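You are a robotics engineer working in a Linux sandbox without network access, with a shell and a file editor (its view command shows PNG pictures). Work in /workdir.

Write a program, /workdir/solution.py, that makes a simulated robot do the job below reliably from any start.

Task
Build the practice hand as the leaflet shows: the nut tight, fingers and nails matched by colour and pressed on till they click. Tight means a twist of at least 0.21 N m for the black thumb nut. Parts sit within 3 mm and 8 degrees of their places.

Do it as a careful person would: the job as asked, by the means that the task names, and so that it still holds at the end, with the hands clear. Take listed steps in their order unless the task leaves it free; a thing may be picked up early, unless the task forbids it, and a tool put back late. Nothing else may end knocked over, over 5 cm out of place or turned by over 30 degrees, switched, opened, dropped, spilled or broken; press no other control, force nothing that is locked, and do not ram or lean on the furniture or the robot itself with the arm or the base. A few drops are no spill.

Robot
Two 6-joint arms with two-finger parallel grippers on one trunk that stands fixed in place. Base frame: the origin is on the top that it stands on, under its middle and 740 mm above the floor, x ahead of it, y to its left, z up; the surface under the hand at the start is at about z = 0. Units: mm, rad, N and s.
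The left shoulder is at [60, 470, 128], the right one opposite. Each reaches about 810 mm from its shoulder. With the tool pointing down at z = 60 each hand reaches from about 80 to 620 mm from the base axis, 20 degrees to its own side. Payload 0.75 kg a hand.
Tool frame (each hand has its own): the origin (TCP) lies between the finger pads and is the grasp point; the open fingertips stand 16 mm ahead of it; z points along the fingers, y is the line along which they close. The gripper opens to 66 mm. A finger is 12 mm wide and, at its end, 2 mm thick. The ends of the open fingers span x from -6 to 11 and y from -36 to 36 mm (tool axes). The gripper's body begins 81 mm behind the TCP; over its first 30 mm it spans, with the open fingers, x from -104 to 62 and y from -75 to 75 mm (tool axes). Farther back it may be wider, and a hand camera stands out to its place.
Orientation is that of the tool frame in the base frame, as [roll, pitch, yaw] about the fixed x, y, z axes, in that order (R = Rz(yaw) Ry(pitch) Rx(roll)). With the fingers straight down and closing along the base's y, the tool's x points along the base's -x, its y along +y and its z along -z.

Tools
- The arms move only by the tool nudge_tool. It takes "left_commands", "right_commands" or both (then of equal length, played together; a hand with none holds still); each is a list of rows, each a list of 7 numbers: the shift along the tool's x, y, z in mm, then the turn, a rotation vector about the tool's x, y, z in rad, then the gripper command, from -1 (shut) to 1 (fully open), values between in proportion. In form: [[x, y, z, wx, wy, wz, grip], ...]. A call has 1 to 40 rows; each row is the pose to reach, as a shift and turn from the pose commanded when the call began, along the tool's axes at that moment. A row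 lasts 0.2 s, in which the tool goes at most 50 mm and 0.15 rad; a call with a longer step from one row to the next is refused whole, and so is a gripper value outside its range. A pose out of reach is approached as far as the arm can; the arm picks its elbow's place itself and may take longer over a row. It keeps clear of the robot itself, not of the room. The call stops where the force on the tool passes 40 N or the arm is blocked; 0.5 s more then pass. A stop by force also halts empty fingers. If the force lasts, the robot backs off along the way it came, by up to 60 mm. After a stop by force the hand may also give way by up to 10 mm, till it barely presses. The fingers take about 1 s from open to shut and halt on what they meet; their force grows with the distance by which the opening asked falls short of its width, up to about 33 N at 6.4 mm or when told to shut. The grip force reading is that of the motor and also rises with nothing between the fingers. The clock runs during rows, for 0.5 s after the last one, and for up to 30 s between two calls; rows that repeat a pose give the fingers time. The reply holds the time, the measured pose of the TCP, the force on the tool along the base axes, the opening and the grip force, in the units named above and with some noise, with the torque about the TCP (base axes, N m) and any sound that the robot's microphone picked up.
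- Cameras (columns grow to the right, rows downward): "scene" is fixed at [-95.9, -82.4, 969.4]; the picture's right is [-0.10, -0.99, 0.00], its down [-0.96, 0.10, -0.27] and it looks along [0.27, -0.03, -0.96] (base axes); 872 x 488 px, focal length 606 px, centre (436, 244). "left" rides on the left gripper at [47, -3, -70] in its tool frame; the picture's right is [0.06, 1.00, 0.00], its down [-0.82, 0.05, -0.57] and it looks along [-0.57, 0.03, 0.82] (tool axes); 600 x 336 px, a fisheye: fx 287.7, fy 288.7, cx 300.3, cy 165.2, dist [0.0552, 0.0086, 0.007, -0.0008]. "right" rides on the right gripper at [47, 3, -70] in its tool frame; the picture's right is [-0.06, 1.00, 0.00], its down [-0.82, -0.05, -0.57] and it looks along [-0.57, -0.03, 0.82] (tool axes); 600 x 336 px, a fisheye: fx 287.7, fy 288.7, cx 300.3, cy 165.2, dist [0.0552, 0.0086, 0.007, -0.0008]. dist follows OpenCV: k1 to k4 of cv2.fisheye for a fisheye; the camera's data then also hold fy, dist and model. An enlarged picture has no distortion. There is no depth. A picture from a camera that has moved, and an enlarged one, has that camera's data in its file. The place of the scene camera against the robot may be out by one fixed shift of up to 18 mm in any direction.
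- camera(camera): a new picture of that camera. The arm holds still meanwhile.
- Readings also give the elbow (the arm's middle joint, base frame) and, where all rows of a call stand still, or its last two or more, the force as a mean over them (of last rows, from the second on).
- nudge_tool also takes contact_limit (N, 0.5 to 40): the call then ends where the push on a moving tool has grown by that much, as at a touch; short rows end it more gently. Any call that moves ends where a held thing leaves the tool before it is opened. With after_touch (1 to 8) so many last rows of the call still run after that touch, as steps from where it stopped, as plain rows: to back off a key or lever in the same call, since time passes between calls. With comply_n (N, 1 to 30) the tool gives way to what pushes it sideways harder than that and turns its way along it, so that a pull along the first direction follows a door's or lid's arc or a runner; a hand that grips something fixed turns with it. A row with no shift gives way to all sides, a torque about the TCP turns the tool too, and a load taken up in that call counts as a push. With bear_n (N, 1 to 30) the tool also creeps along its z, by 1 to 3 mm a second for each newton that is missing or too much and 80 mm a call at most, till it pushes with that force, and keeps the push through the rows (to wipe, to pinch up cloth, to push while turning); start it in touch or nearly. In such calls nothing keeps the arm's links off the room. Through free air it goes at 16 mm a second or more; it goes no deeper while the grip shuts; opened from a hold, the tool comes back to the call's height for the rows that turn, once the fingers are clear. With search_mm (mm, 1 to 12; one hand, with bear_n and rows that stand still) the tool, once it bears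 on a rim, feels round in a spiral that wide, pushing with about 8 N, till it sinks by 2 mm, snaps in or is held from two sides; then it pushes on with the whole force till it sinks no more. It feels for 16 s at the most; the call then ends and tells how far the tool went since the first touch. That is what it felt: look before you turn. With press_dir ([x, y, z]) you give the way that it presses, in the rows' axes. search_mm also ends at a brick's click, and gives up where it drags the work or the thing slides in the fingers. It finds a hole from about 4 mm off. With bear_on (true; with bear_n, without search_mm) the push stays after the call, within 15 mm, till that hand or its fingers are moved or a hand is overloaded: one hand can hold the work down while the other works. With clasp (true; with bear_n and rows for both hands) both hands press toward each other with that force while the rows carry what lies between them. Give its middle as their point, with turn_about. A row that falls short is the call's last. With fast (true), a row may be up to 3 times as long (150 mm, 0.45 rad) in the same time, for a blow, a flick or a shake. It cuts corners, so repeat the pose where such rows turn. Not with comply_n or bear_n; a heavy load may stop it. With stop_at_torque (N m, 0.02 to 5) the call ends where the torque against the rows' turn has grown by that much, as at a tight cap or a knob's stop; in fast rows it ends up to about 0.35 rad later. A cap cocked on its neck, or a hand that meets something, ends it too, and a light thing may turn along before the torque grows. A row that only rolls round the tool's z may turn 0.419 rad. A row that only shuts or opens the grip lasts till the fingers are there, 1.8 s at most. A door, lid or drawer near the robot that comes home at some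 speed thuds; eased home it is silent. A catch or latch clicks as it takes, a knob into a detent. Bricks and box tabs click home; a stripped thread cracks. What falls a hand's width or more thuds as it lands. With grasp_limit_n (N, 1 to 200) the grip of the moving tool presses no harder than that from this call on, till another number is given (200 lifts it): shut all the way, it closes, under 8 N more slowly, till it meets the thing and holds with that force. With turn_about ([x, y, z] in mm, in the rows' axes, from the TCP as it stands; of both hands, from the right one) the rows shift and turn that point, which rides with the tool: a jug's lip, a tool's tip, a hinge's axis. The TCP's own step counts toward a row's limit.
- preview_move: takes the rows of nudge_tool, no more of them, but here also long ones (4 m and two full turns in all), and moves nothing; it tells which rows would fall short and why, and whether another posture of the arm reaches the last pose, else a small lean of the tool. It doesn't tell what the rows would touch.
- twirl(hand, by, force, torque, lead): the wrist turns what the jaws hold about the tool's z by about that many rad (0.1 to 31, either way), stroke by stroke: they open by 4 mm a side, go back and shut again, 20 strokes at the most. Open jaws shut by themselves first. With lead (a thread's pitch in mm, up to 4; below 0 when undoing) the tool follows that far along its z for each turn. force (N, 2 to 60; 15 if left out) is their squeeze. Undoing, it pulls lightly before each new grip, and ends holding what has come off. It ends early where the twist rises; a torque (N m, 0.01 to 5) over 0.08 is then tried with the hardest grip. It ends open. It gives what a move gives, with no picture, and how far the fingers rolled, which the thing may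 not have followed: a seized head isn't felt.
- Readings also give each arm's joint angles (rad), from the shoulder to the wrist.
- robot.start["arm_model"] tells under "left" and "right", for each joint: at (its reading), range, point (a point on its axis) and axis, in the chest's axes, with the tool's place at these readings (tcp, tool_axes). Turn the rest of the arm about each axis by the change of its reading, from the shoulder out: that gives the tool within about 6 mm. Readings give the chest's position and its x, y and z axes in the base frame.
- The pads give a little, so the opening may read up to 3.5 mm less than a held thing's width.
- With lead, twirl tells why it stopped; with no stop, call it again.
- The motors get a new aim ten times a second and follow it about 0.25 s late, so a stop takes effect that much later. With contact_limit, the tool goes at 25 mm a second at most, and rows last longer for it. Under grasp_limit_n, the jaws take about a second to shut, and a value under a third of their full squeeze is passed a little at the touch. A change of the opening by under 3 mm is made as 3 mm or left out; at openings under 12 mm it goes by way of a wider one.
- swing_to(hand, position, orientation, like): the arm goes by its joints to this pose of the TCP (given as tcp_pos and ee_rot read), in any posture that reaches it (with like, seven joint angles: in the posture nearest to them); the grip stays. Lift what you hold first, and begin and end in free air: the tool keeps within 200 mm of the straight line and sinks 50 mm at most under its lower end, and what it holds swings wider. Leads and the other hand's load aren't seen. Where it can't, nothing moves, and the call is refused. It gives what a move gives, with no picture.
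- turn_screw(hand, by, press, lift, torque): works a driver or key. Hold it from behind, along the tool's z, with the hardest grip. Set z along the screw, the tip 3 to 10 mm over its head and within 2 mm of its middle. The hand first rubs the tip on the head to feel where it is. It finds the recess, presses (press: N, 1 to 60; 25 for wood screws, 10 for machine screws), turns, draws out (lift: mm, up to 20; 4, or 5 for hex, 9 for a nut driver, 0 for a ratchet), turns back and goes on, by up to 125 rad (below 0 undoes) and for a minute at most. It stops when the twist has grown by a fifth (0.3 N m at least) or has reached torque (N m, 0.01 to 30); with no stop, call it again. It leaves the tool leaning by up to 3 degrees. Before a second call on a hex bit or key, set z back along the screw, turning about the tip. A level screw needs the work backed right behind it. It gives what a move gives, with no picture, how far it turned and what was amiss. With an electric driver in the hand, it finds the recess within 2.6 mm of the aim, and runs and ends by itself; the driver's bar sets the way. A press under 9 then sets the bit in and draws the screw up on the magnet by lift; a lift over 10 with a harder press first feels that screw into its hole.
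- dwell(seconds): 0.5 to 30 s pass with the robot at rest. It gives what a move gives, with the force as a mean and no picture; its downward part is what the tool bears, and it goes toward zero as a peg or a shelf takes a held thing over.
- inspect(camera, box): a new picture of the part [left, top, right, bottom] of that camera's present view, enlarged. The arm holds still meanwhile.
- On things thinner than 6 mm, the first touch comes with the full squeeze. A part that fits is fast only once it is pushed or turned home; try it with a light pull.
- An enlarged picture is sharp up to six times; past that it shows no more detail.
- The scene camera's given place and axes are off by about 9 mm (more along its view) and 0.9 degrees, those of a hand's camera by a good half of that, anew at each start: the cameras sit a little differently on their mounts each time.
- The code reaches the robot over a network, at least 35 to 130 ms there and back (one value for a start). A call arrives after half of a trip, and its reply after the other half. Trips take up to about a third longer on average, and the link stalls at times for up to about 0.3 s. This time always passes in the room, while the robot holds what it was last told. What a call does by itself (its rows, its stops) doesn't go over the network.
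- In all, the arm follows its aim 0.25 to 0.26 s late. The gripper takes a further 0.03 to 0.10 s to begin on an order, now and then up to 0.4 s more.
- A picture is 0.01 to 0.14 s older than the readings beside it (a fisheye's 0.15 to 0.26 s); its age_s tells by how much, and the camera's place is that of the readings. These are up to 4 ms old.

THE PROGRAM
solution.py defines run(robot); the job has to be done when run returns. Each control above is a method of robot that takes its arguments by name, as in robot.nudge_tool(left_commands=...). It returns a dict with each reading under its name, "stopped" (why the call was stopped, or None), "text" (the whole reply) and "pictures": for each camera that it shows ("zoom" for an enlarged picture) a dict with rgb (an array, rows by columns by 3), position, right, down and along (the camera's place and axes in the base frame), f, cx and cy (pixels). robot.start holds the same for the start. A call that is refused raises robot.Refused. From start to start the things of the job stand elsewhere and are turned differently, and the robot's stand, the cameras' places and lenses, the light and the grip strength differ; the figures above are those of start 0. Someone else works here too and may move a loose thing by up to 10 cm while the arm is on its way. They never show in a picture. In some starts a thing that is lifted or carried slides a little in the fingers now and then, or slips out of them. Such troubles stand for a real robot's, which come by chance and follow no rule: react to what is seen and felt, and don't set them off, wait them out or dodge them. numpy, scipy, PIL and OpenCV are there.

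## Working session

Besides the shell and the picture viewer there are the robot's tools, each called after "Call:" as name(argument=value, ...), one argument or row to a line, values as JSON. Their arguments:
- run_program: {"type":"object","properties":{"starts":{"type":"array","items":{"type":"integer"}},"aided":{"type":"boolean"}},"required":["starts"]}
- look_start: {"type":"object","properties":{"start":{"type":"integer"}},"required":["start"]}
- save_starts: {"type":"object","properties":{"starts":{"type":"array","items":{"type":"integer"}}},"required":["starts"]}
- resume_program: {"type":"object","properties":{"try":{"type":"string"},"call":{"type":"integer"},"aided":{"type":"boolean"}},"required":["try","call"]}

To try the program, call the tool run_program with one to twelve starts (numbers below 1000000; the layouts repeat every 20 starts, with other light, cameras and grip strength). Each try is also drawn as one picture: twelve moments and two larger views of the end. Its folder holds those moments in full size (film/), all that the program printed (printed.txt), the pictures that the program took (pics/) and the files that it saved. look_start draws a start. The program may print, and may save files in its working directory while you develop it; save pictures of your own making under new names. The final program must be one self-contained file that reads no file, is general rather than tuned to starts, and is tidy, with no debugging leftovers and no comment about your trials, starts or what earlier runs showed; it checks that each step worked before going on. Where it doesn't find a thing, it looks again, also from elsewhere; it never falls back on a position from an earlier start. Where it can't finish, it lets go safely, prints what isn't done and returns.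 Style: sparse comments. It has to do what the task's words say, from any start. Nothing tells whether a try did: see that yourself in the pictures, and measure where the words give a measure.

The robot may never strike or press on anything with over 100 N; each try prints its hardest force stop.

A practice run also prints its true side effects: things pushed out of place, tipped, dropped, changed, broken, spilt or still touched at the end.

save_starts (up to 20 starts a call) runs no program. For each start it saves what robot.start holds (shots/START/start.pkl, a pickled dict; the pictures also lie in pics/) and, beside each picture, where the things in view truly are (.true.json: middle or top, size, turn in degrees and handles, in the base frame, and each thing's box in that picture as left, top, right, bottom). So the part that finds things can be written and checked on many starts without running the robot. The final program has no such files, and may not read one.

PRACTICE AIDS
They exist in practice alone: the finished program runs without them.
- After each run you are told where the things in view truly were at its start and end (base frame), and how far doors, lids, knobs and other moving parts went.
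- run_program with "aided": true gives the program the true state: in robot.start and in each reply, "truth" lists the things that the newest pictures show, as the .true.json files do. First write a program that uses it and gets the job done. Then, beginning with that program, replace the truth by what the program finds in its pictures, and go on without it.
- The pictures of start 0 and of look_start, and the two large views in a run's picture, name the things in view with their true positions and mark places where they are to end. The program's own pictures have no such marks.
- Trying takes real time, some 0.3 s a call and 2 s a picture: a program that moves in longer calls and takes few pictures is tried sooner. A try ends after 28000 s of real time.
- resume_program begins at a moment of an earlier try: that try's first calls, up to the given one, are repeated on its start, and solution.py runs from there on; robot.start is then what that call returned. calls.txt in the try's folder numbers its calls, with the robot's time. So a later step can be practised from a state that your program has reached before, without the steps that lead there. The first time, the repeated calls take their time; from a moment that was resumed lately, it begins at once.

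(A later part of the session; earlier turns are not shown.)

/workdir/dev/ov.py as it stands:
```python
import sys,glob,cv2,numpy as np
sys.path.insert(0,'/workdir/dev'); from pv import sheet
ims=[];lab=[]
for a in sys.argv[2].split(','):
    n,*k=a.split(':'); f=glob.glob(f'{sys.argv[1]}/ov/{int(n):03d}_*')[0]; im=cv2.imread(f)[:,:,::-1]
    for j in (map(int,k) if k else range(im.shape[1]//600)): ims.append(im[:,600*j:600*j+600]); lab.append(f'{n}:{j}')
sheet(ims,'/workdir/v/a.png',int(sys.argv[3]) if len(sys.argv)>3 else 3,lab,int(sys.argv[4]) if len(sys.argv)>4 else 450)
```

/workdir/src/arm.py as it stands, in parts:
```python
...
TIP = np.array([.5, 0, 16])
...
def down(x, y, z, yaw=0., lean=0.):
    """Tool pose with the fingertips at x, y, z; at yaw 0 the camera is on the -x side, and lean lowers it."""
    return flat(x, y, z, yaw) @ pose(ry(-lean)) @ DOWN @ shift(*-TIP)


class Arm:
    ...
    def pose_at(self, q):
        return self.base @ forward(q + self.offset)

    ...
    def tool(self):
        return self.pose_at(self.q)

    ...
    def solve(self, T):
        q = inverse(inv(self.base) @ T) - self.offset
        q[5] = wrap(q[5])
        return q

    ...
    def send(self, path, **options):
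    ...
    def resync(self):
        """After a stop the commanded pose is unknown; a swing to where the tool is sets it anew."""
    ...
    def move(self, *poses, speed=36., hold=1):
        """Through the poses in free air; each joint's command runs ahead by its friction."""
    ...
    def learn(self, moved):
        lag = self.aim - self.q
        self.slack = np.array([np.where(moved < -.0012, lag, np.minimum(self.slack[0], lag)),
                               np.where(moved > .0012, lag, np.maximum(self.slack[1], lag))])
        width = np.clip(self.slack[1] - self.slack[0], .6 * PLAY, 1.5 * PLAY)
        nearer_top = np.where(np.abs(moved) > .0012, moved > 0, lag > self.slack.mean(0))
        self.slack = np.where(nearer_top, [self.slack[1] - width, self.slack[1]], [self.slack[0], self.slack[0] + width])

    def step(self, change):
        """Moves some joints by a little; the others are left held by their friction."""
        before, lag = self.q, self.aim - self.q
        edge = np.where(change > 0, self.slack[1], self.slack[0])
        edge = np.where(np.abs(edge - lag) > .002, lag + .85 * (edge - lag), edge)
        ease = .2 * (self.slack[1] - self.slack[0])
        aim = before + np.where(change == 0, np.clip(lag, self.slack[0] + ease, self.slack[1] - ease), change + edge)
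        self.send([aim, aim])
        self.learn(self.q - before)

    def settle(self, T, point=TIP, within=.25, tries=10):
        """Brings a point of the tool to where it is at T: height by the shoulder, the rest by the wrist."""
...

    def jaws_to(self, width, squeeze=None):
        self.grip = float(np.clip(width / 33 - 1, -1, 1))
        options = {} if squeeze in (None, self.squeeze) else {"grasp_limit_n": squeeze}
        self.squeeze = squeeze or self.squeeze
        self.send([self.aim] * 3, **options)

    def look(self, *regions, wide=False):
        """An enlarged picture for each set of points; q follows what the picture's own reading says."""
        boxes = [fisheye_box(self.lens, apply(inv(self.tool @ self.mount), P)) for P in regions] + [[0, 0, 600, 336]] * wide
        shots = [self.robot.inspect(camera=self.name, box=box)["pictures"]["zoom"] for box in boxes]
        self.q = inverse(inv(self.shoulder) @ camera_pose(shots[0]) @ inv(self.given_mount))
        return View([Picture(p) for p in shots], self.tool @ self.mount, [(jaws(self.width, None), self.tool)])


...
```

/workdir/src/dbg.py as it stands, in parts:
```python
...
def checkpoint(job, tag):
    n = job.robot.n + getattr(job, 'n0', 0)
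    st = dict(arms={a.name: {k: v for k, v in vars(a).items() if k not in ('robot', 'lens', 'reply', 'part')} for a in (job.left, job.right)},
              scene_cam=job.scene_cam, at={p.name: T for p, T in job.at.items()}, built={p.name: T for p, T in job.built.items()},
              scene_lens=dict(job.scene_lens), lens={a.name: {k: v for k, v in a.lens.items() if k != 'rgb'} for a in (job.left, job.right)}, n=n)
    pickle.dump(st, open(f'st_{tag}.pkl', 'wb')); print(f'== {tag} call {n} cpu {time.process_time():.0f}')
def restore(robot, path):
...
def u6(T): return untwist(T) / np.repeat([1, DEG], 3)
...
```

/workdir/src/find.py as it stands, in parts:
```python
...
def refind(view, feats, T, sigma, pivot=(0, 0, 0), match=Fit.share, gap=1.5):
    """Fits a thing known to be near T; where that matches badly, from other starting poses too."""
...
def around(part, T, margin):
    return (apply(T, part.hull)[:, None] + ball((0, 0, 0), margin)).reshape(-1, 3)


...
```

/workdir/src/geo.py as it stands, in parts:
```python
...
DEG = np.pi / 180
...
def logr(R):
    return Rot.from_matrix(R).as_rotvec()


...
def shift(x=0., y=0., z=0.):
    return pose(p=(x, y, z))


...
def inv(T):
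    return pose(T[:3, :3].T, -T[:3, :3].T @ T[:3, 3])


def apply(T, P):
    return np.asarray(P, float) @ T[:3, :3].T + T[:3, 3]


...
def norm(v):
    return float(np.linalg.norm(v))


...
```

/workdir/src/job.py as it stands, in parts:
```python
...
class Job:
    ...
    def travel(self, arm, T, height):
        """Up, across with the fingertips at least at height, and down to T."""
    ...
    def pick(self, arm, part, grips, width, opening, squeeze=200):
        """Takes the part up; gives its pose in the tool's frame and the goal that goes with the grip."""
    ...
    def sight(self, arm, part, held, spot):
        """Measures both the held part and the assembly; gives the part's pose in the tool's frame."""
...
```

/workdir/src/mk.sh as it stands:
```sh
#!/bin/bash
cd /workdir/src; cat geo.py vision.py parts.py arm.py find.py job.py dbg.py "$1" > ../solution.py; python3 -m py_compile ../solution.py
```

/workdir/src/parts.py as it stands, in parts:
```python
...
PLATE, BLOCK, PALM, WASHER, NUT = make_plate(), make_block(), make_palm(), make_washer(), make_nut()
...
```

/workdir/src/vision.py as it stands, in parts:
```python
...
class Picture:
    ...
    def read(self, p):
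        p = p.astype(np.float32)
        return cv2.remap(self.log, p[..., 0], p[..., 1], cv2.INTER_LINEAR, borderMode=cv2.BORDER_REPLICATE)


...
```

```bash
cd /workdir/src; cat find.py; cat job.py; cat dbg.py; cat t_blk.py
```

```text
# ---------------------------------------------------------------- finding things

GOOD = .6


def outline_probes(view, feats, T, gap, most=90):
    S = sample_edges(view, feats, T, 1.5)
    S = S[np.abs(S[:, 6:9]).sum(1) > 0]
    S = S[np.isfinite(view.colours(apply(T, S[:, :3]))[:, 0])]
    S = S[::len(S) // most + 1]
    out = gap * unit(np.cross(S[:, 3:6], S[:, :3] - (inv(T) @ view.cam)[:3, 3]))
    return np.c_[S[:, :3] - out, S[:, :3] + out, S[:, 6:9], 1 / np.sqrt(S[:, 10])]


def refind(view, feats, T, sigma, pivot=(0, 0, 0), match=Fit.share, gap=1.5):
    """Fits a thing known to be near T; where that matches badly, from other starting poses too."""
    best = fit([view], feats, T, sigma, min(max(sigma[:2]) * 1.3, 3), pivot=pivot)
    if match(best) < .85:
        rows = outline_probes(view, feats, T, gap)
        if len(rows) > 8:
            poses = T @ scatter(sigma, 3000, pivot)
            for k in best_poses(view, rows, poses, 3, 2 * gap):
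                U = polish(view, rows, poses[k], np.multiply(sigma, .3), pivot)
                best = max(best, fit([view], feats, U, sigma, 1.5, T, pivot), key=match)
    return best


def levelled(T, about):
    return pose(rz(yaw_of(T)), apply(T, about) - rz(yaw_of(T)) @ about)


def fit_lying(view, part, T, reach=2.5):
    """Fits a part that lies free; it counts as level unless a tilt explains the picture better."""
    loose = fit([view], part.features, T, (8, 8, 5, 7, 7, 10), reach, pivot=part.middle)
    if tilt_of(loose.T) > 14 * DEG and part.match(loose) > GOOD:
        return loose
    level = fit([view], part.features, levelled(loose.T, part.middle), (8, 8, 3, .4, .4, 10), 2, pivot=part.middle)
    tilted = tilt_of(loose.T) > 3 * DEG and loose.count() > 1.06 * level.count()
    return loose if tilted or part.match(loose) > part.match(level) + .1 else level


def colour_at(view, P):
    rgb = np.exp(view.colours(P)) - 12
    rgb = rgb[np.isfinite(rgb[:, 0])]
    hue = np.angle((rgb @ np.exp(2j * np.pi / 3 * np.arange(3))).sum())
    return min(HUES, key=lambda c: abs(wrap(HUES[c] * DEG - hue)))


def search(view, part, area, floor, avoid=()):
    """The best match of a part within area (x0, x1, y0, y1) that is not at a place to avoid, or None."""
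    yaws = np.arange(0, part.period or 1e-3, min(2.2 / part.size, 10 * DEG))
    tilts = [np.eye(3)]
    if part in FINGERS:
        tilts += [ry(a * DEG) for a in (-21, -11, 11, 21)]
    if part is NUT:
        tilts += [rotv(a * DEG * d) for a in (18, 36) for d in ring(0, 0, 0, 1, 12)]
    turns = np.array([rz(a) @ R for a in yaws for R in tilts])
    poses = []
    for point, radius, tone in part.marks:
        for spot in round_spots(view, area, floor + point[2], radius, tone, int(np.clip((area[1] - area[0]) / 16, 3, 14))):
            T = np.tile(np.eye(4), (len(turns), 1, 1))
            T[:, :3, :3], T[:, :3, 3] = turns, spot - turns @ point
            poses.append(T)
    if not poses:
        return None
    poses = np.concatenate(poses)
    middles = poses[:, :2, :3] @ part.middle + poses[:, :2, 3]
    for place, radius in avoid:
        free = np.linalg.norm(middles - place[:2], axis=1) > radius
        poses, middles = poses[free], middles[free]
    best, best_score = None, 0
    for k in best_poses(view, part.probes, poses, 4, 8) if len(poses) else ():
        T = polish(view, part.probes, poses[k], (1.2, 1.2, 2, 2.5, 2.5, 80 / part.size), part.middle)
        if contrast(view, part.probes, T[None])[0] < .8 * best_score:
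            continue
        result = fit_lying(view, part, T)
        score = contrast(view, part.probes, result.T[None])[0]
        if part.match(result) > .45 and score > .2 and score * part.match(result) > best_score \
                and (part not in NAILS or colour_at(view, apply(result.T, ring(5, 0, 4, 4, 12))) == part.colour):
            best, best_score = result, score * part.match(result)
    return best


def search_plate(view, poses):
    found = []
    for k in best_poses(view, PLATE.probes, poses, 4, 15):
        T = polish(view, PLATE.probes, poses[k], (5, 5, 5, 1.5, 1.5, 2), PLATE.middle)
        found.append(fit([view], PLATE.features, T, (20, 20, 20, 4, 4, 5), 7, pivot=PLATE.middle))
        if PLATE.match(found[-1]) > .8:
            break
    return max(found, key=PLATE.match)


def ball(point, radius):
    return np.asarray(point, float) + radius * np.vstack([np.eye(3), -np.eye(3), ring(0, 0, 0, 1, 4, np.pi / 4)])


def around(part, T, margin):
    return (apply(T, part.hull)[:, None] + ball((0, 0, 0), margin)).reshape(-1, 3)


def calibrate_camera(arm):
    """Finds where the hand's camera truly sits, from the outline of the jaws."""
    view = arm.look(apply(arm.tool, np.vstack([ball((0, s * (arm.width / 2 + 3), 8), 20) for s in (-1, 1)])))
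    view, feats = View(view.pictures, arm.given_mount), jaws(arm.width)
    rows = outline_probes(view, feats, np.eye(4), 1.)
    grid = np.mgrid[-16:16.1:1, -16:16.1:1, -16:16.1:4].reshape(3, -1).T
    poses = np.array([shift(*d) for d in grid @ arm.given_mount[:3, :3].T])
    best = max((fit([view], feats, poses[k], (10, 10, 10, .4, .4, .4), 1.5, pivot=TIP)
                for k in best_poses(view, rows, poses, 3, 2)), key=Fit.count)
    if min(best.share("jaw-1"), best.share("jaw1")) < .8:
        return False
    arm.mount = inv(best.T) @ arm.given_mount
    return True


def calibrate_joints(arm, sightings, mount):
    """Fits the joints' zero errors and the arm's place to (motor angles, true camera pose) pairs."""
    sigma = np.r_[25, 25, 1, np.multiply([.1, .1, 4, .01, 3, 3, 3, 3, 3], DEG), .1, .1, .1, np.full(3, .2 * DEG)]

    def model(x):
        x = x * sigma
        return arm.shoulder @ twist(x[:6]), x[6:12], twist(x[12:]) @ mount

    def misfit(x):
        base, offset, cam = model(x)
        errors = [untwist(cam @ inv(seen) @ base @ forward(q + offset)) for q, seen in sightings]
        return np.r_[np.ravel(errors / np.repeat([.7, .12 * DEG], 3)), x]

    arm.base, arm.offset, arm.mount = model(least_squares(misfit, np.zeros(18), loss="soft_l1", f_scale=2).x)


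# ---------------------------------------------------------------- the job

class Job:
    def __init__(self, robot):
        self.robot = robot
        self.left, self.right = Arm(robot, "left"), Arm(robot, "right")
        self.scene_lens = robot.start["pictures"]["scene"]
        self.scene_cam = camera_pose(self.scene_lens)
        self.at, self.built = {}, {PLATE: np.eye(4)}

    # ------------------------------------------------------------ looking

    def park(self, arm):
        arm.resync()
        x, y, z = arm.tip
        rest = down(310, 420 * arm.side, 230)
        if norm(arm.tip - apply(rest, TIP)) > 30:
            arm.move(*[shift(z=150 - z) @ arm.tool] * int(z < 120), rest)

    def scene(self, *areas):
        c, pictures = self.scene_lens, []
        size = np.array(c["rgb"].shape[1::-1])
        for x0, x1, y0, y1 in areas:
            X = apply(inv(self.scene_cam), [[x, y, 15] for x in (x0, x1) for y in (y0, y1)])
            p = np.clip(X[:, :2] / X[:, 2:] * c["f"] + [c["cx"], c["cy"]], 0, size)
            if np.ptp(p, axis=0).min() > 10:
                box = [int(k) for k in (*p.min(0), *p.max(0))]
                pictures.append(Picture(self.robot.inspect(camera="scene", box=box)["pictures"]["zoom"]))
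        return View(pictures, self.scene_cam)

    def find_plate(self):
        view = self.scene((40, 460, -330, 290))
        grid = np.mgrid[130:360:8, -160:130:8, -40:41:4].reshape(3, -1).T
        found = search_plate(view, np.array([flat(x, y, 0, a * DEG) @ shift(84.5) for x, y, a in grid]))
        if PLATE.match(found) < .4:
            raise Trouble("the plate was not found")
        x, y = apply(found.T, PLATE.middle)[:2]
        view = self.scene((x - 135, x + 135, y - 120, y + 120))
        found = fit([view], PLATE.features, found.T, (20, 20, 20, .7, .7, 5), 3, levelled(found.T, PLATE.middle), PLATE.middle)
        eye, middle = self.scene_cam[:3, 3], apply(found.T, PLATE.middle)
        middle = eye + (middle - eye) * (PLATE.middle[2] - eye[2]) / (middle[2] - eye[2])
        self.at[PLATE] = flat(*middle, yaw_of(found.T)) @ shift(*-PLATE.middle)
        self.scene_cam = self.at[PLATE] @ inv(found.T) @ self.scene_cam

    def calibrate(self, arm):
        plate, sightings, mount = self.at[PLATE], [], None
        arm.jaws_to(30)
        stations = {"right": ((-90, -70, 170, 50, -15), (-110, -170, 110, 90, 0), (-130, -10, 120, -10, -10),
                              (-20, -50, 125, 100, 0), (-170, -90, 130, 30, 0), (-100, -40, 150, -60, -15)),
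                    "left": ((-90, 100, 170, -60, -15), (-170, 170, 110, -50, 0), (-30, 170, 120, -120, 0),
                             (-60, 50, 130, 0, 20), (-110, 120, 140, -90, 10), (-120, 70, 150, 0, -15))}
        for x, y, z, yaw, lean in stations[arm.name]:
            arm.move(plate @ down(x, y, z, yaw * DEG, lean * DEG))
            if mount is None:
                if not calibrate_camera(arm):
                    continue
                mount = arm.mount
            view = arm.look(around(PLATE, plate, 8 if sightings else 45))
            errors = scatter((4, 4, 4, 1, 1, 1), 500) if sightings else scatter((16, 16, 14, 4, 4, 3), 8000)
            found = search_plate(view, view.cam @ errors @ inv(view.cam) @ plate)
            if PLATE.match(found) > GOOD and found.count() > 100:
                sightings.append((arm.q, plate @ inv(found.T) @ view.cam))
                calibrate_joints(arm, sightings, mount)
            if len(sightings) == 4:
                break
        self.park(arm)
        if len(sightings) < 2:
            raise Trouble(f"the {arm.name} camera could not make out the jaws and the plate")
        arm.sightings = sightings

    def survey(self, parts):
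        for arm in (self.left, self.right):
            self.park(arm)
        view = self.scene(*[(x, x + 265, y, y + 470) for x in (-30, 205) for y in (-470, -40)])
        for part in parts:
            found = search(view, part, (-20, 440, -450, 420), floor_of(part), self.in_use(part))
            if found:
                self.at[part] = found.T

    def in_use(self, part):
        """Places where a look-alike of the part is already fitted."""
        kind = FINGERS if part in FINGERS else ()
        return [(apply(self.at[PLATE] @ T, p.middle), 15) for p, T in self.built.items() if p in kind and p is not part]

    def things(self, *apart):
        loose = [(p.features, T) for p, T in self.at.items() if p not in self.built and p not in apart]
        return loose + [(p.features, self.at[PLATE] @ T) for p, T in self.built.items() if p not in apart]

    def assembly(self):
        return [f.moved(T) for p, T in self.built.items() for f in p.features]

    # ------------------------------------------------------------ moving

    def room(self, arm, T, width, *apart):
        """Clearance of the gripper at T: 1 is ample, 0 is touching."""
        tips = [(x, s * (width / 2 + y), z) for s in (-1, 1) for x, y, z in JAW_POINTS]
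        P = apply(T, np.vstack([tips, BODY_POINTS]))
        x, y, z = apply(arm.shoulder @ inv(arm.base), P).T
        gap = np.min([(395 + .66 * z - x) / 1.2, np.hypot(x, y) - np.where(z < 30, 55, 35),
                      np.hypot(x - 60, np.abs(y) - 470) - np.where(z < 35, 125, 80)], axis=0)
        gap[len(tips):] = np.minimum(gap[len(tips):], P[len(tips):, 2] - BOARD_TOP)
        for feats, U in self.things(*apart):
            local = apply(inv(U), P)
            for f in feats:
                if f.solid:
                    gap = np.minimum(gap, (local @ f.planes[:, :3].T + f.planes[:, 3]).max(1))
        return min(gap[:len(tips)].min() / 4, gap[len(tips):].min() / 20, 1)

    def travel(self, arm, T, height):
        """Up, across with the fingertips at least at height, and down to T."""
        a, b = arm.tip, apply(T, TIP)
        if norm((a - b)[:2]) < 15 and norm(logr(arm.tool[:3, :3].T @ T[:3, :3])) < .25:
            return arm.move(T)
        if a[2] < height - 3:
            arm.move(shift(z=height - a[2]) @ arm.tool, hold=0)
        arm.resync()
        return arm.move(*[shift(z=height - b[2]) @ T] * int(b[2] < height - 3), T)

    # ------------------------------------------------------------ picking up

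    def choose_grip(self, arm, part, grips, opening):
        def worth(option):
            grip, goal, cost = option
            T = self.at[part] @ grip
            reach = min(arm.margin(U) for U in (T, shift(z=60) @ T, goal @ grip, shift(z=45) @ goal @ grip))
            return min(reach / .12, self.room(arm, T, opening, part)) - cost - .3 * tilt_of(T @ DOWN)
        return max(grips(self.at[part]), key=worth)[:2]

    def pick(self, arm, part, grips, width, opening, squeeze=200):
        """Takes the part up; gives its pose in the tool's frame and the goal that goes with the grip."""
        arm.jaws_to(opening, squeeze)
        for attempt in range(5):
            grip, goal = self.choose_grip(arm, part, grips, opening)
            self.travel(arm, shift(z=60) @ self.at[part] @ grip, 110)
            expected = self.at[part]
            x, y, _ = apply(expected, part.middle)
            view = arm.look(around(part, expected, 14))
            found = search(view, part, (x - part.size - 10, x + part.size + 10, y - part.size - 10, y + part.size + 10),
                           floor_of(part), self.in_use(part))
            if not found or part.match(found) < GOOD:
                continue
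            self.at[part] = found.T
            grip, goal = self.choose_grip(arm, part, grips, opening)
            self.travel(arm, self.at[part] @ grip @ shift(z=-14), 70)
            view = arm.look(around(part, found.T, 3))
            found = refind(view, part.features, found.T, (1.5, 1.5, 1.5, .4, .4, 1.5), part.middle, part.match)
            if part.match(found) < GOOD:
                continue
            self.at[part] = found.T
            arm.move(found.T @ grip, speed=8)
            arm.settle(found.T @ grip, within=.5)
            held = inv(arm.tool) @ found.T
            arm.jaws_to(0)
            print('gripped', part.name, arm.width, arm.reply[arm.name + '_grasp_force'], untwist(inv(grip @ held)) / np.repeat([1, DEG], 3))
            arm.move(shift(z=20) @ arm.tool, speed=10)
            held = self.in_hand(arm, part, held, (1.5, 1.5, 1.5, 3, 3, 3))
            return held, goal
        raise Trouble(f"the {part.name} could not be picked up")

    def in_hand(self, arm, part, held, sigma, view=None):
        view = view or arm.look(around(part, arm.tool @ held, 4))
        found = refind(view, part.features, arm.tool @ held, sigma, apply(inv(held), TIP), part.match)
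        return inv(arm.tool) @ found.T

    # ------------------------------------------------------------ putting on

    def sight(self, arm, part, held, spot):
        """Measures both the held part and the assembly; gives the part's pose in the tool's frame."""
        view = arm.look(around(part, arm.tool @ held, 4), ball(apply(self.at[PLATE], spot), 55), wide=True)
        held = self.in_hand(arm, part, held, (1, 1, 1, 2, 2, 2), view)
        found = refind(view.behind([(part.features, arm.tool @ held)]), self.assembly(), self.at[PLATE],
                       (2, 2, 1.5, .4, .4, .6), spot)
        self.at[PLATE] = found.T
        return held


def floor_of(part):
    return NAIL_STAND if part in NAILS else 16 if part is WASHER else BOARD_TOP


JAW_POINTS = [(x + k * dx, y + k * dy, 16 - 10 * k) for x, dx in ((-5, -3.6), (0, 0), (6, 1.7)) for y, dy in ((0, 1), (1.6, 4.5))
              for k in (0, .5, 1, 2, 3)] + [(x, 42, -32) for x in (-25, 24)]
BODY_POINTS = [(x, s * y, z) for s in (-1, 1) for x, y, z in
               ((-40, 75, -81), (30, 75, -81), (-104, 25, -81), (-104, 25, -125), (-70, 25, -81), (66, 22, -58), (70, 22, -100))]


import pickle, time, os
class Rec:
    def __init__(s, robot):
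        s.r, s.start, s.Refused, s.log, s.n = robot, robot.start, robot.Refused, [], 0
        s.log.append(('start', {}, {k: v for k, v in robot.start.items() if k != 'pictures'}))
        s.log[0][2]['pictures'] = {k: {a: b for a, b in p.items() if a != 'rgb'} for k, p in robot.start['pictures'].items()}
        s.pics = 0
    def __getattr__(s, name):
        def call(**k):
            s.n += 1
            try: r = getattr(s.r, name)(**k)
            except s.Refused as e:
                print('REFUSED', s.n, name, str(e)[:200]); s.log.append((name, k, str(e))); raise
            o = {a: b for a, b in r.items() if a != 'pictures'}
            if r.get('pictures'):
                s.pics += 1
                o['pictures'] = {a: dict({c: d for c, d in p.items() if c != 'rgb'}, n=s.pics) for a, p in r['pictures'].items()}
            s.log.append((name, k, o))
            if r.get('stopped'): print('STOP', s.n, name, r['stopped'])
            odd = [l for l in r['text'].split('\n') if name not in ('inspect', 'camera') and not l.startswith(('t:', 'left_', 'right_', 'chest')) and 'joints allow' not in l]
            if odd: print('  #', s.n, name, ' / '.join(odd)[:400])
            return r
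        return call
    def save(s): pickle.dump(s.log, open('log.pkl', 'wb'))
np.set_printoptions(precision=2, suppress=True, linewidth=200)
ALL = [PLATE, BLOCK, PALM, WASHER, NUT] + FINGERS + NAILS
def checkpoint(job, tag):
    n = job.robot.n + getattr(job, 'n0', 0)
    st = dict(arms={a.name: {k: v for k, v in vars(a).items() if k not in ('robot', 'lens', 'reply', 'part')} for a in (job.left, job.right)},
              scene_cam=job.scene_cam, at={p.name: T for p, T in job.at.items()}, built={p.name: T for p, T in job.built.items()},
              scene_lens=dict(job.scene_lens), lens={a.name: {k: v for k, v in a.lens.items() if k != 'rgb'} for a in (job.left, job.right)}, n=n)
    pickle.dump(st, open(f'st_{tag}.pkl', 'wb')); print(f'== {tag} call {n} cpu {time.process_time():.0f}')
def restore(robot, path):
    st = pickle.load(open(path, 'rb')); by = {p.name: p for p in ALL}
    robot.start = dict(robot.start, pictures=dict(st['lens'], scene=st['scene_lens']))
    for a in st['arms']:
        if a + '_tcp_pos' not in robot.start:
            robot.start.update({k: v for k, v in robot.r.dwell(seconds=.5).items() if k != 'pictures'}); robot.n += 1
    job = Job(robot); job.n0 = st['n']; job.scene_cam = st['scene_cam']
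    for a in (job.left, job.right): vars(a).update(st['arms'][a.name])
    job.at = {by[k]: v for k, v in st['at'].items()}; job.built = {by[k]: v for k, v in st['built'].items()}
    return job
VIEWS = [0]
def show(view, things, tag):
    ims = []
    for pic in view.pictures[:3]:
        im = np.ascontiguousarray(np.clip(np.exp(pic.log) - 12, 0, 255).astype(np.uint8))
        for feats, T in things:
            S = sample_edges(view, feats, T, .4); p = pic.project(apply(inv(view.cam) @ T, S[:, :3]))
            for q in p[pic.shows(p, 0)]: cv2.circle(im, (int(q[0] * 16), int(q[1] * 16)), 16, (0, 255, 255), -1, cv2.LINE_AA, 4)
        ims.append(im)
    VIEWS[0] += 1; os.makedirs('ov', exist_ok=True)
    cv2.imwrite(f'ov/{VIEWS[0]:03d}_{tag.replace(" ", "_")}.jpg', np.hstack(ims)[:, :, ::-1]); return VIEWS[0]
def u6(T): return untwist(T) / np.repeat([1, DEG], 3)
def note(*a): print(*a, file=open('notes.txt', 'a'))
_refind, _search = refind, search
def refind(view, feats, T, sigma, pivot=(0, 0, 0), *a, **k):
    r = _refind(view, feats, T, sigma, pivot, *a, **k)
    name = next((p.name for p in ALL if p.features is feats), 'asm'); n = show(view, [(feats, r.T)], name)
    note(f'  ov{n} {name} d', u6(inv(T @ shift(*pivot)) @ r.T @ shift(*pivot)), 'sd', r.spread(pivot), np.sqrt(np.diag(r.cov))[3:] / DEG, {str(x): f'{r.count(x)}/{(r.names == x).sum()}' for x in dict.fromkeys(r.names)})
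    return r
def search(view, part, *a, **k):
    r = _search(view, part, *a, **k)
    n = show(view, [(part.features, r.T)] if r else [], part.name) if view.pictures[0].size[0] == 600 else '-'
    note(f'  ov{n} search {part.name}', r and (apply(r.T, part.middle), round(yaw_of(r.T) / DEG, 1), round(tilt_of(r.T) / DEG, 1), round(part.match(r), 2)))
    return r
_settle = Arm.settle
def settle(s, T, point=TIP, **k):
    n, e0 = s.robot.n, apply(s.tool, point) - apply(T, point); ok = _settle(s, T, point, **k)
    note('  settle', ok, s.robot.n - n, e0, apply(s.tool, point) - apply(T, point), logr(s.tool[:3, :3] @ T[:3, :3].T) / DEG, 'slack', (s.slack * 1000).round().astype(int).tolist()); return ok
Arm.settle = settle
def run(robot):
    robot = Rec(robot)
    try: test(robot)
    finally: robot.save()
def test(robot):
    job = restore(robot, '/workdir/runs/008_start9/st_cal.pkl'); arm = job.left
    job.survey(NAILS)
    def grips(T):
        for flip in (0, np.pi):
            goal = job.at[PLATE] @ BLOCK.home @ flat(0,0,0,flip)
            yield flat(0,0,0,flip) @ down(0,0,8,np.pi,-25*DEG), goal, 0
            yield flat(0,0,0,flip) @ down(0,0,8,0,25*DEG), goal, .3
    held, goal = job.pick(arm, BLOCK, grips, 46, 66)
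    home = inv(job.at[PLATE]) @ goal
    at = lambda z: job.at[PLATE] @ shift(z=z) @ home @ inv(held)
    job.travel(arm, at(75), 100)
    held = job.sight(arm, BLOCK, held, (0,0,60))
    arm.move(at(65), speed=6)
    held = job.sight(arm, BLOCK, held, (0,0,60))
    point = apply(held @ inv(home), (0,0,18))
    arm.settle(at(64), point)
    checkpoint(job, 'hover'); pickle.dump((held, home), open('held.pkl','wb'))
    for z in (61,58,55,50,46,43,40,36,30,20,10,3,0,-3):
        arm.move(at(z), speed=5)
        print(z, u6(inv(job.at[PLATE]) @ arm.tool @ held @ inv(home)), arm.force)
        if z in (55,36,-3): held = job.sight(arm, BLOCK, held, (0,0,60))
    arm.jaws_to(60)
    arm.move(shift(z=70) @ arm.tool)
    view = arm.look(around(BLOCK, goal, 20))
    r = refind(view, BLOCK.features, job.at[PLATE] @ home, (2,2,2,1,1,2))
    job.built[BLOCK] = inv(job.at[PLATE]) @ r.T
    checkpoint(job, 'block')
```

```bash
cd /workdir; cat src/t_id.py; grep settle runs/009_start9/notes.txt; ls runs/009_start9 | head -30; tail -5 runs/009_start9/calls.txt | cut -c1-300; python3 - <<'E'
import pickle
L=pickle.load(open('/workdir/runs/009_start9/log.pkl','rb'))
print(L[-2][2]['text'])
E
```

```text
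def test(robot):
    job = restore(robot, '/workdir/runs/008_start9/st_cal.pkl'); arm = job.right
    arm.move(job.at[PLATE] @ down(-110,-20,130)); arm.move(job.at[PLATE] @ down(-110,-20,100))
    q0 = arm.aim.copy(); T0 = arm.pose_at(q0); out = {}
    at = lambda d: arm.solve(shift(*d) @ T0)
    def rec(tag): out.setdefault(tag, []).append([*(arm.q-q0)*1000, *(arm.tool[:3,3]-T0[:3,3])])
    for k in range(20): arm.send([q0,q0]); rec('hold')
    for k in range(8): arm.send([at((0,0,25))]*3+[q0,q0]); rec('jump')
    for k in range(8): arm.send([at((0,0,25))]*3+[at((0,0,z)) for z in (18,12,8,5,3,2,1,0,0)]); rec('slow')
    amp = np.array([8,30,14,14,14,14])/1000
    for k in range(8): arm.send([q0+amp*a for a in (1,1,-.8,-.8,.6,.6,-.4,-.4,.2,.2,0,0)]); rec('dither')
    for k in range(12): arm.send([at((k*.3,0,0))+amp*a for a in (1,1,-.8,-.8,.6,.6,-.4,-.4,.2,.2,0,0)]); rec('ditherx')
    for k in range(12): arm.send([at((k*.3,0,12))]*3+[at((k*.3,0,0))]*2); rec('jumpx')
    for k in range(12): arm.send([at((0,k*.3,12))]*3+[at((0,k*.3,0))]*2); rec('jumpy')
    for k in range(6): arm.take(robot.dwell(seconds=3)); rec('dwell')
    for k in range(8):
        arm.send([at((0,0,12))]*3); T = arm.shoulder @ forward(q0)
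        arm.take(robot.swing_to(hand='right', position=T[:3,3].tolist(), orientation=Rot.from_matrix(T[:3,:3]).as_euler('xyz').tolist())); arm.aim = q0.copy(); rec('swing')
    pickle.dump(out, open('D.pkl','wb'))
  settle True 1 [-0.72  0.18  0.64] [-0.12 -0.    0.24] [-0.06 -0.21  0.1 ] slack [[-1, -34, -14, -3, 0, 0], [4, -1, 4, 4, 9, 5]]
  settle False 10 [ 3.39  1.61 -1.03] [-0.87  1.98 -1.27] [0.38 0.26 0.38] slack [[-4, -65, -6, 3, -14, -4], [4, -47, 3, 10, -6, 1]]
calls.txt
film
film.png
held.pkl
log.pkl
notes.txt
ov
pics
printed.txt
solution.py
st_block.pkl
st_hover.pkl
90 131.5 s inspect
91 131.6 s inspect
92 133.6 s nudge_tool
93 135.2 s nudge_tool
94 135.2 s inspect
t: 135.2
left_tcp_pos: [283.9, -36.7, 99.5]
left_ee_rot: [3.056, -0.342, 0.124]
left_force: [-0.9, 3.5, -8.9]
left_torque: [-0.29, -0.17, -0.09]
left_width: 60.1
left_grasp_force: 0.1
left_joint angles: [1.267, 0.634, 0.0, 1.098, -0.335, 1.276, -1.689]
left_elbow: [127.1, 254.8, 334.9]
right_tcp_pos: [306.1, -432.3, 243.6]
right_ee_rot: [-3.115, -0.019, 3.095]
right_force: [0.4, 0.1, 0.3]
right_torque: [-0.01, -0.01, -0.02]
right_width: 29.9
right_grasp_force: 0.0
right_joint angles: [0.171, -0.346, 0.0, 1.874, -0.023, 1.639, 0.215]
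right_elbow: [15.1, -478.2, 429.9]
left joints allow a turn about the tool's z of: [1.222, -4.712]
chest position: [-0.2, 0.2, 128.1]
chest axes: [[1.0, 0.0, 0.0], [0.0, 1.0, 0.0], [0.0, 0.0, 1.0]]
```

```bash
cd /workdir/src; python3 - <<'E'
s=open('arm.py').read()
a=s.index('    def step(self, change):'); b=s.index('    def jaws_to(')
new='''    def settle(self, T, point=TIP, within=.4, rise=6., tries=5):
        """Comes down on T the same way again and again, each time aiming off by the last miss."""
        goal = self.solve(T)
        back = self.solve(shift(z=rise) @ T) - goal
        way = np.where(back < 0, -1, 1)
        back += way * (self.slack[1] - self.slack[0] + .002)
        lag = np.where(way > 0, *self.slack)
        for k in range(tries):
            if self.send([goal + lag + back * s for s in (1, 1, .7, .45, .28, .17, .1, .05, 0, 0)])["stopped"]:
                return False
            self.learn(-way)
            miss = apply(self.tool, point) - apply(T, point)
            if norm(miss * [1, 1, .5]) < within and norm(logr(T[:3, :3].T @ self.tool[:3, :3])) < 2 * within * DEG:
                return True
            lag = lag + (goal - self.q) * (.7 if k else 1)
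        return False

    def press(self, direction, force, search=0):
        """Pushes along a direction with so many newtons; with search, feels round for a way in."""
        options = {"search_mm": search} if search else {}
        along = self.pose_at(self.aim)[:3, :3].T @ direction
        return self.send([self.aim] * (3 if search else 12), bear_n=force, press_dir=along.tolist(), **options)

'''
open('arm.py','w').write(s[:a]+new+s[b:])
E
cat > t_palm.py <<'E'
def test(robot):
    job = restore(robot, '/workdir/runs/009_start9/st_block.pkl'); arm = job.left
    arm.slack = np.array([[-2.5, -34, -14, -3, -4, -4], [2.5, -2, 3, 3, 8, 4]]) / 1000
    def grips(T):
        goal = job.at[PLATE] @ PALM.home
        yield down(5,0,6,np.pi,-25*DEG), goal, 0
    held, goal = job.pick(arm, PALM, grips, 50, 66)
    home = inv(job.at[PLATE]) @ goal
    at = lambda z: job.at[PLATE] @ shift(z=z) @ home @ inv(held)
    job.travel(arm, at(55), 110)
    held = job.sight(arm, PALM, held, (0,0,60))
    arm.move(at(46), speed=6)
    held = job.sight(arm, PALM, held, (0,0,60))
    point = apply(held @ inv(home), (0,0,38))
    arm.settle(at(44), point)
    checkpoint(job, 'hover'); pickle.dump((held, home), open('held.pkl','wb'))
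    st = lambda t: print(t, u6(inv(job.at[PLATE]) @ arm.tool @ held @ inv(home)), arm.force)
    st('hover')
    for z in (36,26,16,2):
        arm.move(at(z), speed=3); st(z)
    arm.press([0,0,-1], 8); st('pressed')
    held = job.sight(arm, PALM, held, (0,0,60)); st('seen')
    arm.jaws_to(64); st('open')
    arm.move(shift(z=70) @ arm.tool); arm.resync()
    view = arm.look(around(PALM, goal, 20))
    r = refind(view, PALM.features, job.at[PLATE] @ home, (2,2,2,1,1,2))
    job.built[PALM] = inv(job.at[PLATE]) @ r.T
    checkpoint(job, 'palm')
E
./mk.sh t_palm.py
```

```text
(no output)
```

Call:
resume_program(
  try="009_start9",
  call=94,
)

```text
start 9: the program ran to its end; ended at 193 s after 38 calls; force stops 1, the hardest at 42 N; side effects: none; picture: runs/012_start9/film.png
truly, at the start (base frame, mm): black trainer plate middle [231.0, -41.0, 44.0], turned -90.0 degrees; pink wrist block middle [110.0, 251.0, 18.0], turned -155.0 degrees; practice palm middle [275.0, 179.0, 19.0], turned -90.0 degrees; wrist washer middle [233.0, 94.0, 17.0], turned -90.0 degrees; black thumb nut middle [163.0, 93.0, 16.0], turned -90.0 degrees; practice thumb middle [287.0, -198.0, 16.0], turned 58.0 degrees; index finger middle [131.0, -207.0, 16.0], turned 24.0 degrees; middle finger middle [340.0, -211.0, 16.0], turned 8.0 degrees; ring finger middle [183.0, -209.0, 16.0], turned -8.0 degrees; little finger middle [235.0, -200.0, 16.0], turned -24.0 degrees; blue false nail middle [185.0, -304.0, 22.0], turned 58.0 degrees; green false nail middle [339.0, -302.0, 22.0], turned 24.0 degrees; yellow false nail middle [235.0, -302.0, 22.0], turned 8.0 degrees; orange false nail middle [288.0, -301.0, 22.0], turned -8.0 degrees; pink false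 nail middle [133.0, -304.0, 22.0], turned -24.0 degrees; teal face towel middle [375.0, 419.0, 22.0], its own corners [[468.0, 492.0, 5.0], [379.0, 391.0, 3.0], [439.0, 387.0, 14.0], [277.0, 532.0, 3.0]], 24% lying open
truly, at the end (base frame, mm): black trainer plate middle [232.0, -41.0, 44.0], turned -89.0 degrees; pink wrist block middle [298.0, -41.0, 28.0], turned 91.0 degrees; practice palm middle [223.0, -35.0, 52.0], turned -94.0 degrees; wrist washer middle [233.0, 94.0, 17.0], turned -90.0 degrees; black thumb nut middle [163.0, 93.0, 16.0], turned -90.0 degrees; practice thumb middle [287.0, -198.0, 16.0], turned 58.0 degrees; index finger middle [132.0, -207.0, 16.0], turned 24.0 degrees; middle finger middle [340.0, -211.0, 16.0], turned 8.0 degrees; ring finger middle [183.0, -209.0, 16.0], turned -8.0 degrees; little finger middle [235.0, -200.0, 16.0], turned -24.0 degrees; blue false nail middle [185.0, -304.0, 22.0], turned 58.0 degrees; green false nail middle [339.0, -302.0, 22.0], turned 24.0 degrees; yellow false nail middle [235.0, -302.0, 22.0], turned 8.0 degrees; orange false nail middle [288.0, -302.0, 22.0], turned -8.0 degrees; pink false nail middle [133.0, -304.0, 22.0], turned -24.0 degrees; hand parts board middle [234.0, -41.0, 11.0], turned -90.0 degrees
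gripped palm 49.7 33.0 [ 0.28 -0.39  0.38 -0.18  0.06  0.06]
== hover call 120 cpu 2
hover [ 0.31  1.29 43.75  0.16 -0.02 -0.05] [-4.6 16.5 -3.9]
36 [ 1.14 -2.02 42.92 -0.54 -0.45 -0.05] [ 1.9 -6.3  4.9]
26 [ 2.4  -3.94 42.96 -1.27 -1.07 -0.11] [  2.3 -12.1  19.2]
16 [ 3.5  -5.56 42.59 -2.24 -1.74 -0.45] [  0.4 -10.5  37. ]
STOP 30 nudge_tool stopped in row 8 (left hand): the force on the tool passed its limit at 42 N (the readings are from after the stop); the commanded pose is now the measured one
  # 30 nudge_tool stops so far: 1, the hardest at 42 N / stopped in row 8 (left hand): the force on the tool passed its limit at 42 N (the readings are from after the stop); the commanded pose is now the measured one
2 [ 4.12 -5.67 43.29 -2.5  -1.86 -0.47] [-1.8  3.5  0. ]
  # 31 nudge_tool stops so far: 1, the hardest at 42 N
pressed [ 5.64 -9.65 43.3  -3.3  -2.46 -0.93] [ 2.19 -8.53 10.08]
seen [ 5.26 -9.38 43.89 -3.24 -1.91 -1.39] [ 2.19 -8.53 10.08]
  # 35 nudge_tool stops so far: 1, the hardest at 42 N
open [ 3.92 -9.15 40.02 -3.19 -1.69 -0.9 ] [ 0.43 -2.62  5.03]
  # 36 nudge_tool stops so far: 1, the hardest at 42 N
  # 37 swing_to stops so far: 1, the hardest at 42 N
== palm call 132 cpu 3
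```

```bash
cd /workdir; cat runs/012_start9/notes.txt; ls runs/012_start9/ov; python3 dev/ov.py runs/012_start9 2,4:0,5:0,6:0,7:0,8:0 3 520
```

```text
  ov1 search palm (array([266.98, 190.54,  18.63]), np.float64(1.2), np.float64(0.4), np.float64(0.95))
  ov2 palm d [-0.55  0.95 -0.68  0.13 -0.11 -0.02] sd [0.07 0.03 0.15] [0.1  0.1  0.03] {'hole': '56/56', 'edge': '64/112', 'peg': '93/102', 'tab': '84/85'}
  settle True 2 [ 0.85  0.4  -0.05] [ 0.29 -0.36  0.38] [-0.18  0.06  0.05] slack [[-2, -39, -21, -8, 0, 2], [3, 0, -1, -1, 13, 9]]
  ov3 palm d [-3.08 -0.45 -0.86 -0.68 -0.07  2.19] sd [0.11 0.06 0.25] [0.11 0.1  0.03] {'hole': '56/56', 'edge': '43/112', 'peg': '62/72', 'tab': '47/50'}
  ov4 palm d [ 0.03  0.05  0.03  0.07 -0.06 -0.01] sd [0.1  0.06 0.25] [0.11 0.1  0.03] {'hole': '56/56', 'edge': '40/112', 'peg': '64/72', 'tab': '25/50'}
  ov5 asm d [ 0.69  0.1  -0.25  0.01  0.06  0.04] sd [0.1  0.26 0.21] [0.14 0.08 0.06] {'edge': '82/125'}
  ov6 palm d [ 0.01 -0.01  0.06  0.   -0.05 -0.01] sd [0.12 0.06 0.26] [0.11 0.1  0.03] {'hole': '51/56', 'edge': '38/112', 'peg': '64/71', 'tab': '40/50'}
  ov7 asm d [-0.01  0.12  0.18  0.02 -0.04 -0.03] sd [0.11 0.23 0.24] [0.1  0.08 0.06] {'edge': '89/89', 'top': '1/1'}
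  settle False 5 [-0.5  0.9 -2.9] [ 0.27  1.19 -0.26] [ 0.16 -0.01 -0.05] slack [[-4, -37, -22, 0, 4, -3], [3, -16, -13, 6, 17, 6]]
  ov8 palm d [-0.15 -0.02 -0.1   0.08  0.61 -0.15] sd [0.1  0.06 0.25] [0.14 0.1  0.03] {'hole': '56/56', 'edge': '35/100', 'peg': '60/73', 'tab': '37/50'}
  ov9 asm d [ 0.18  0.44 -0.06  0.04  0.1   0.23] sd [0.1  0.18 0.2 ] [0.08 0.07 0.05] {'edge': '107/107', 'post': '17/17', 'top': '14/22'}
  ov10 palm d [-1.74  0.69  1.13 -0.01 -1.08  0.44] sd [0.18 0.39 0.98] [0.97 0.57 0.24] {'hole': '12/56', 'edge': '37/125', 'peg': '0/123', 'tab': '1/120'}
001_palm.jpg
002_palm.jpg
003_palm.jpg
004_palm.jpg
005_asm.jpg
006_palm.jpg
007_asm.jpg
008_palm.jpg
009_asm.jpg
010_palm.jpg
```

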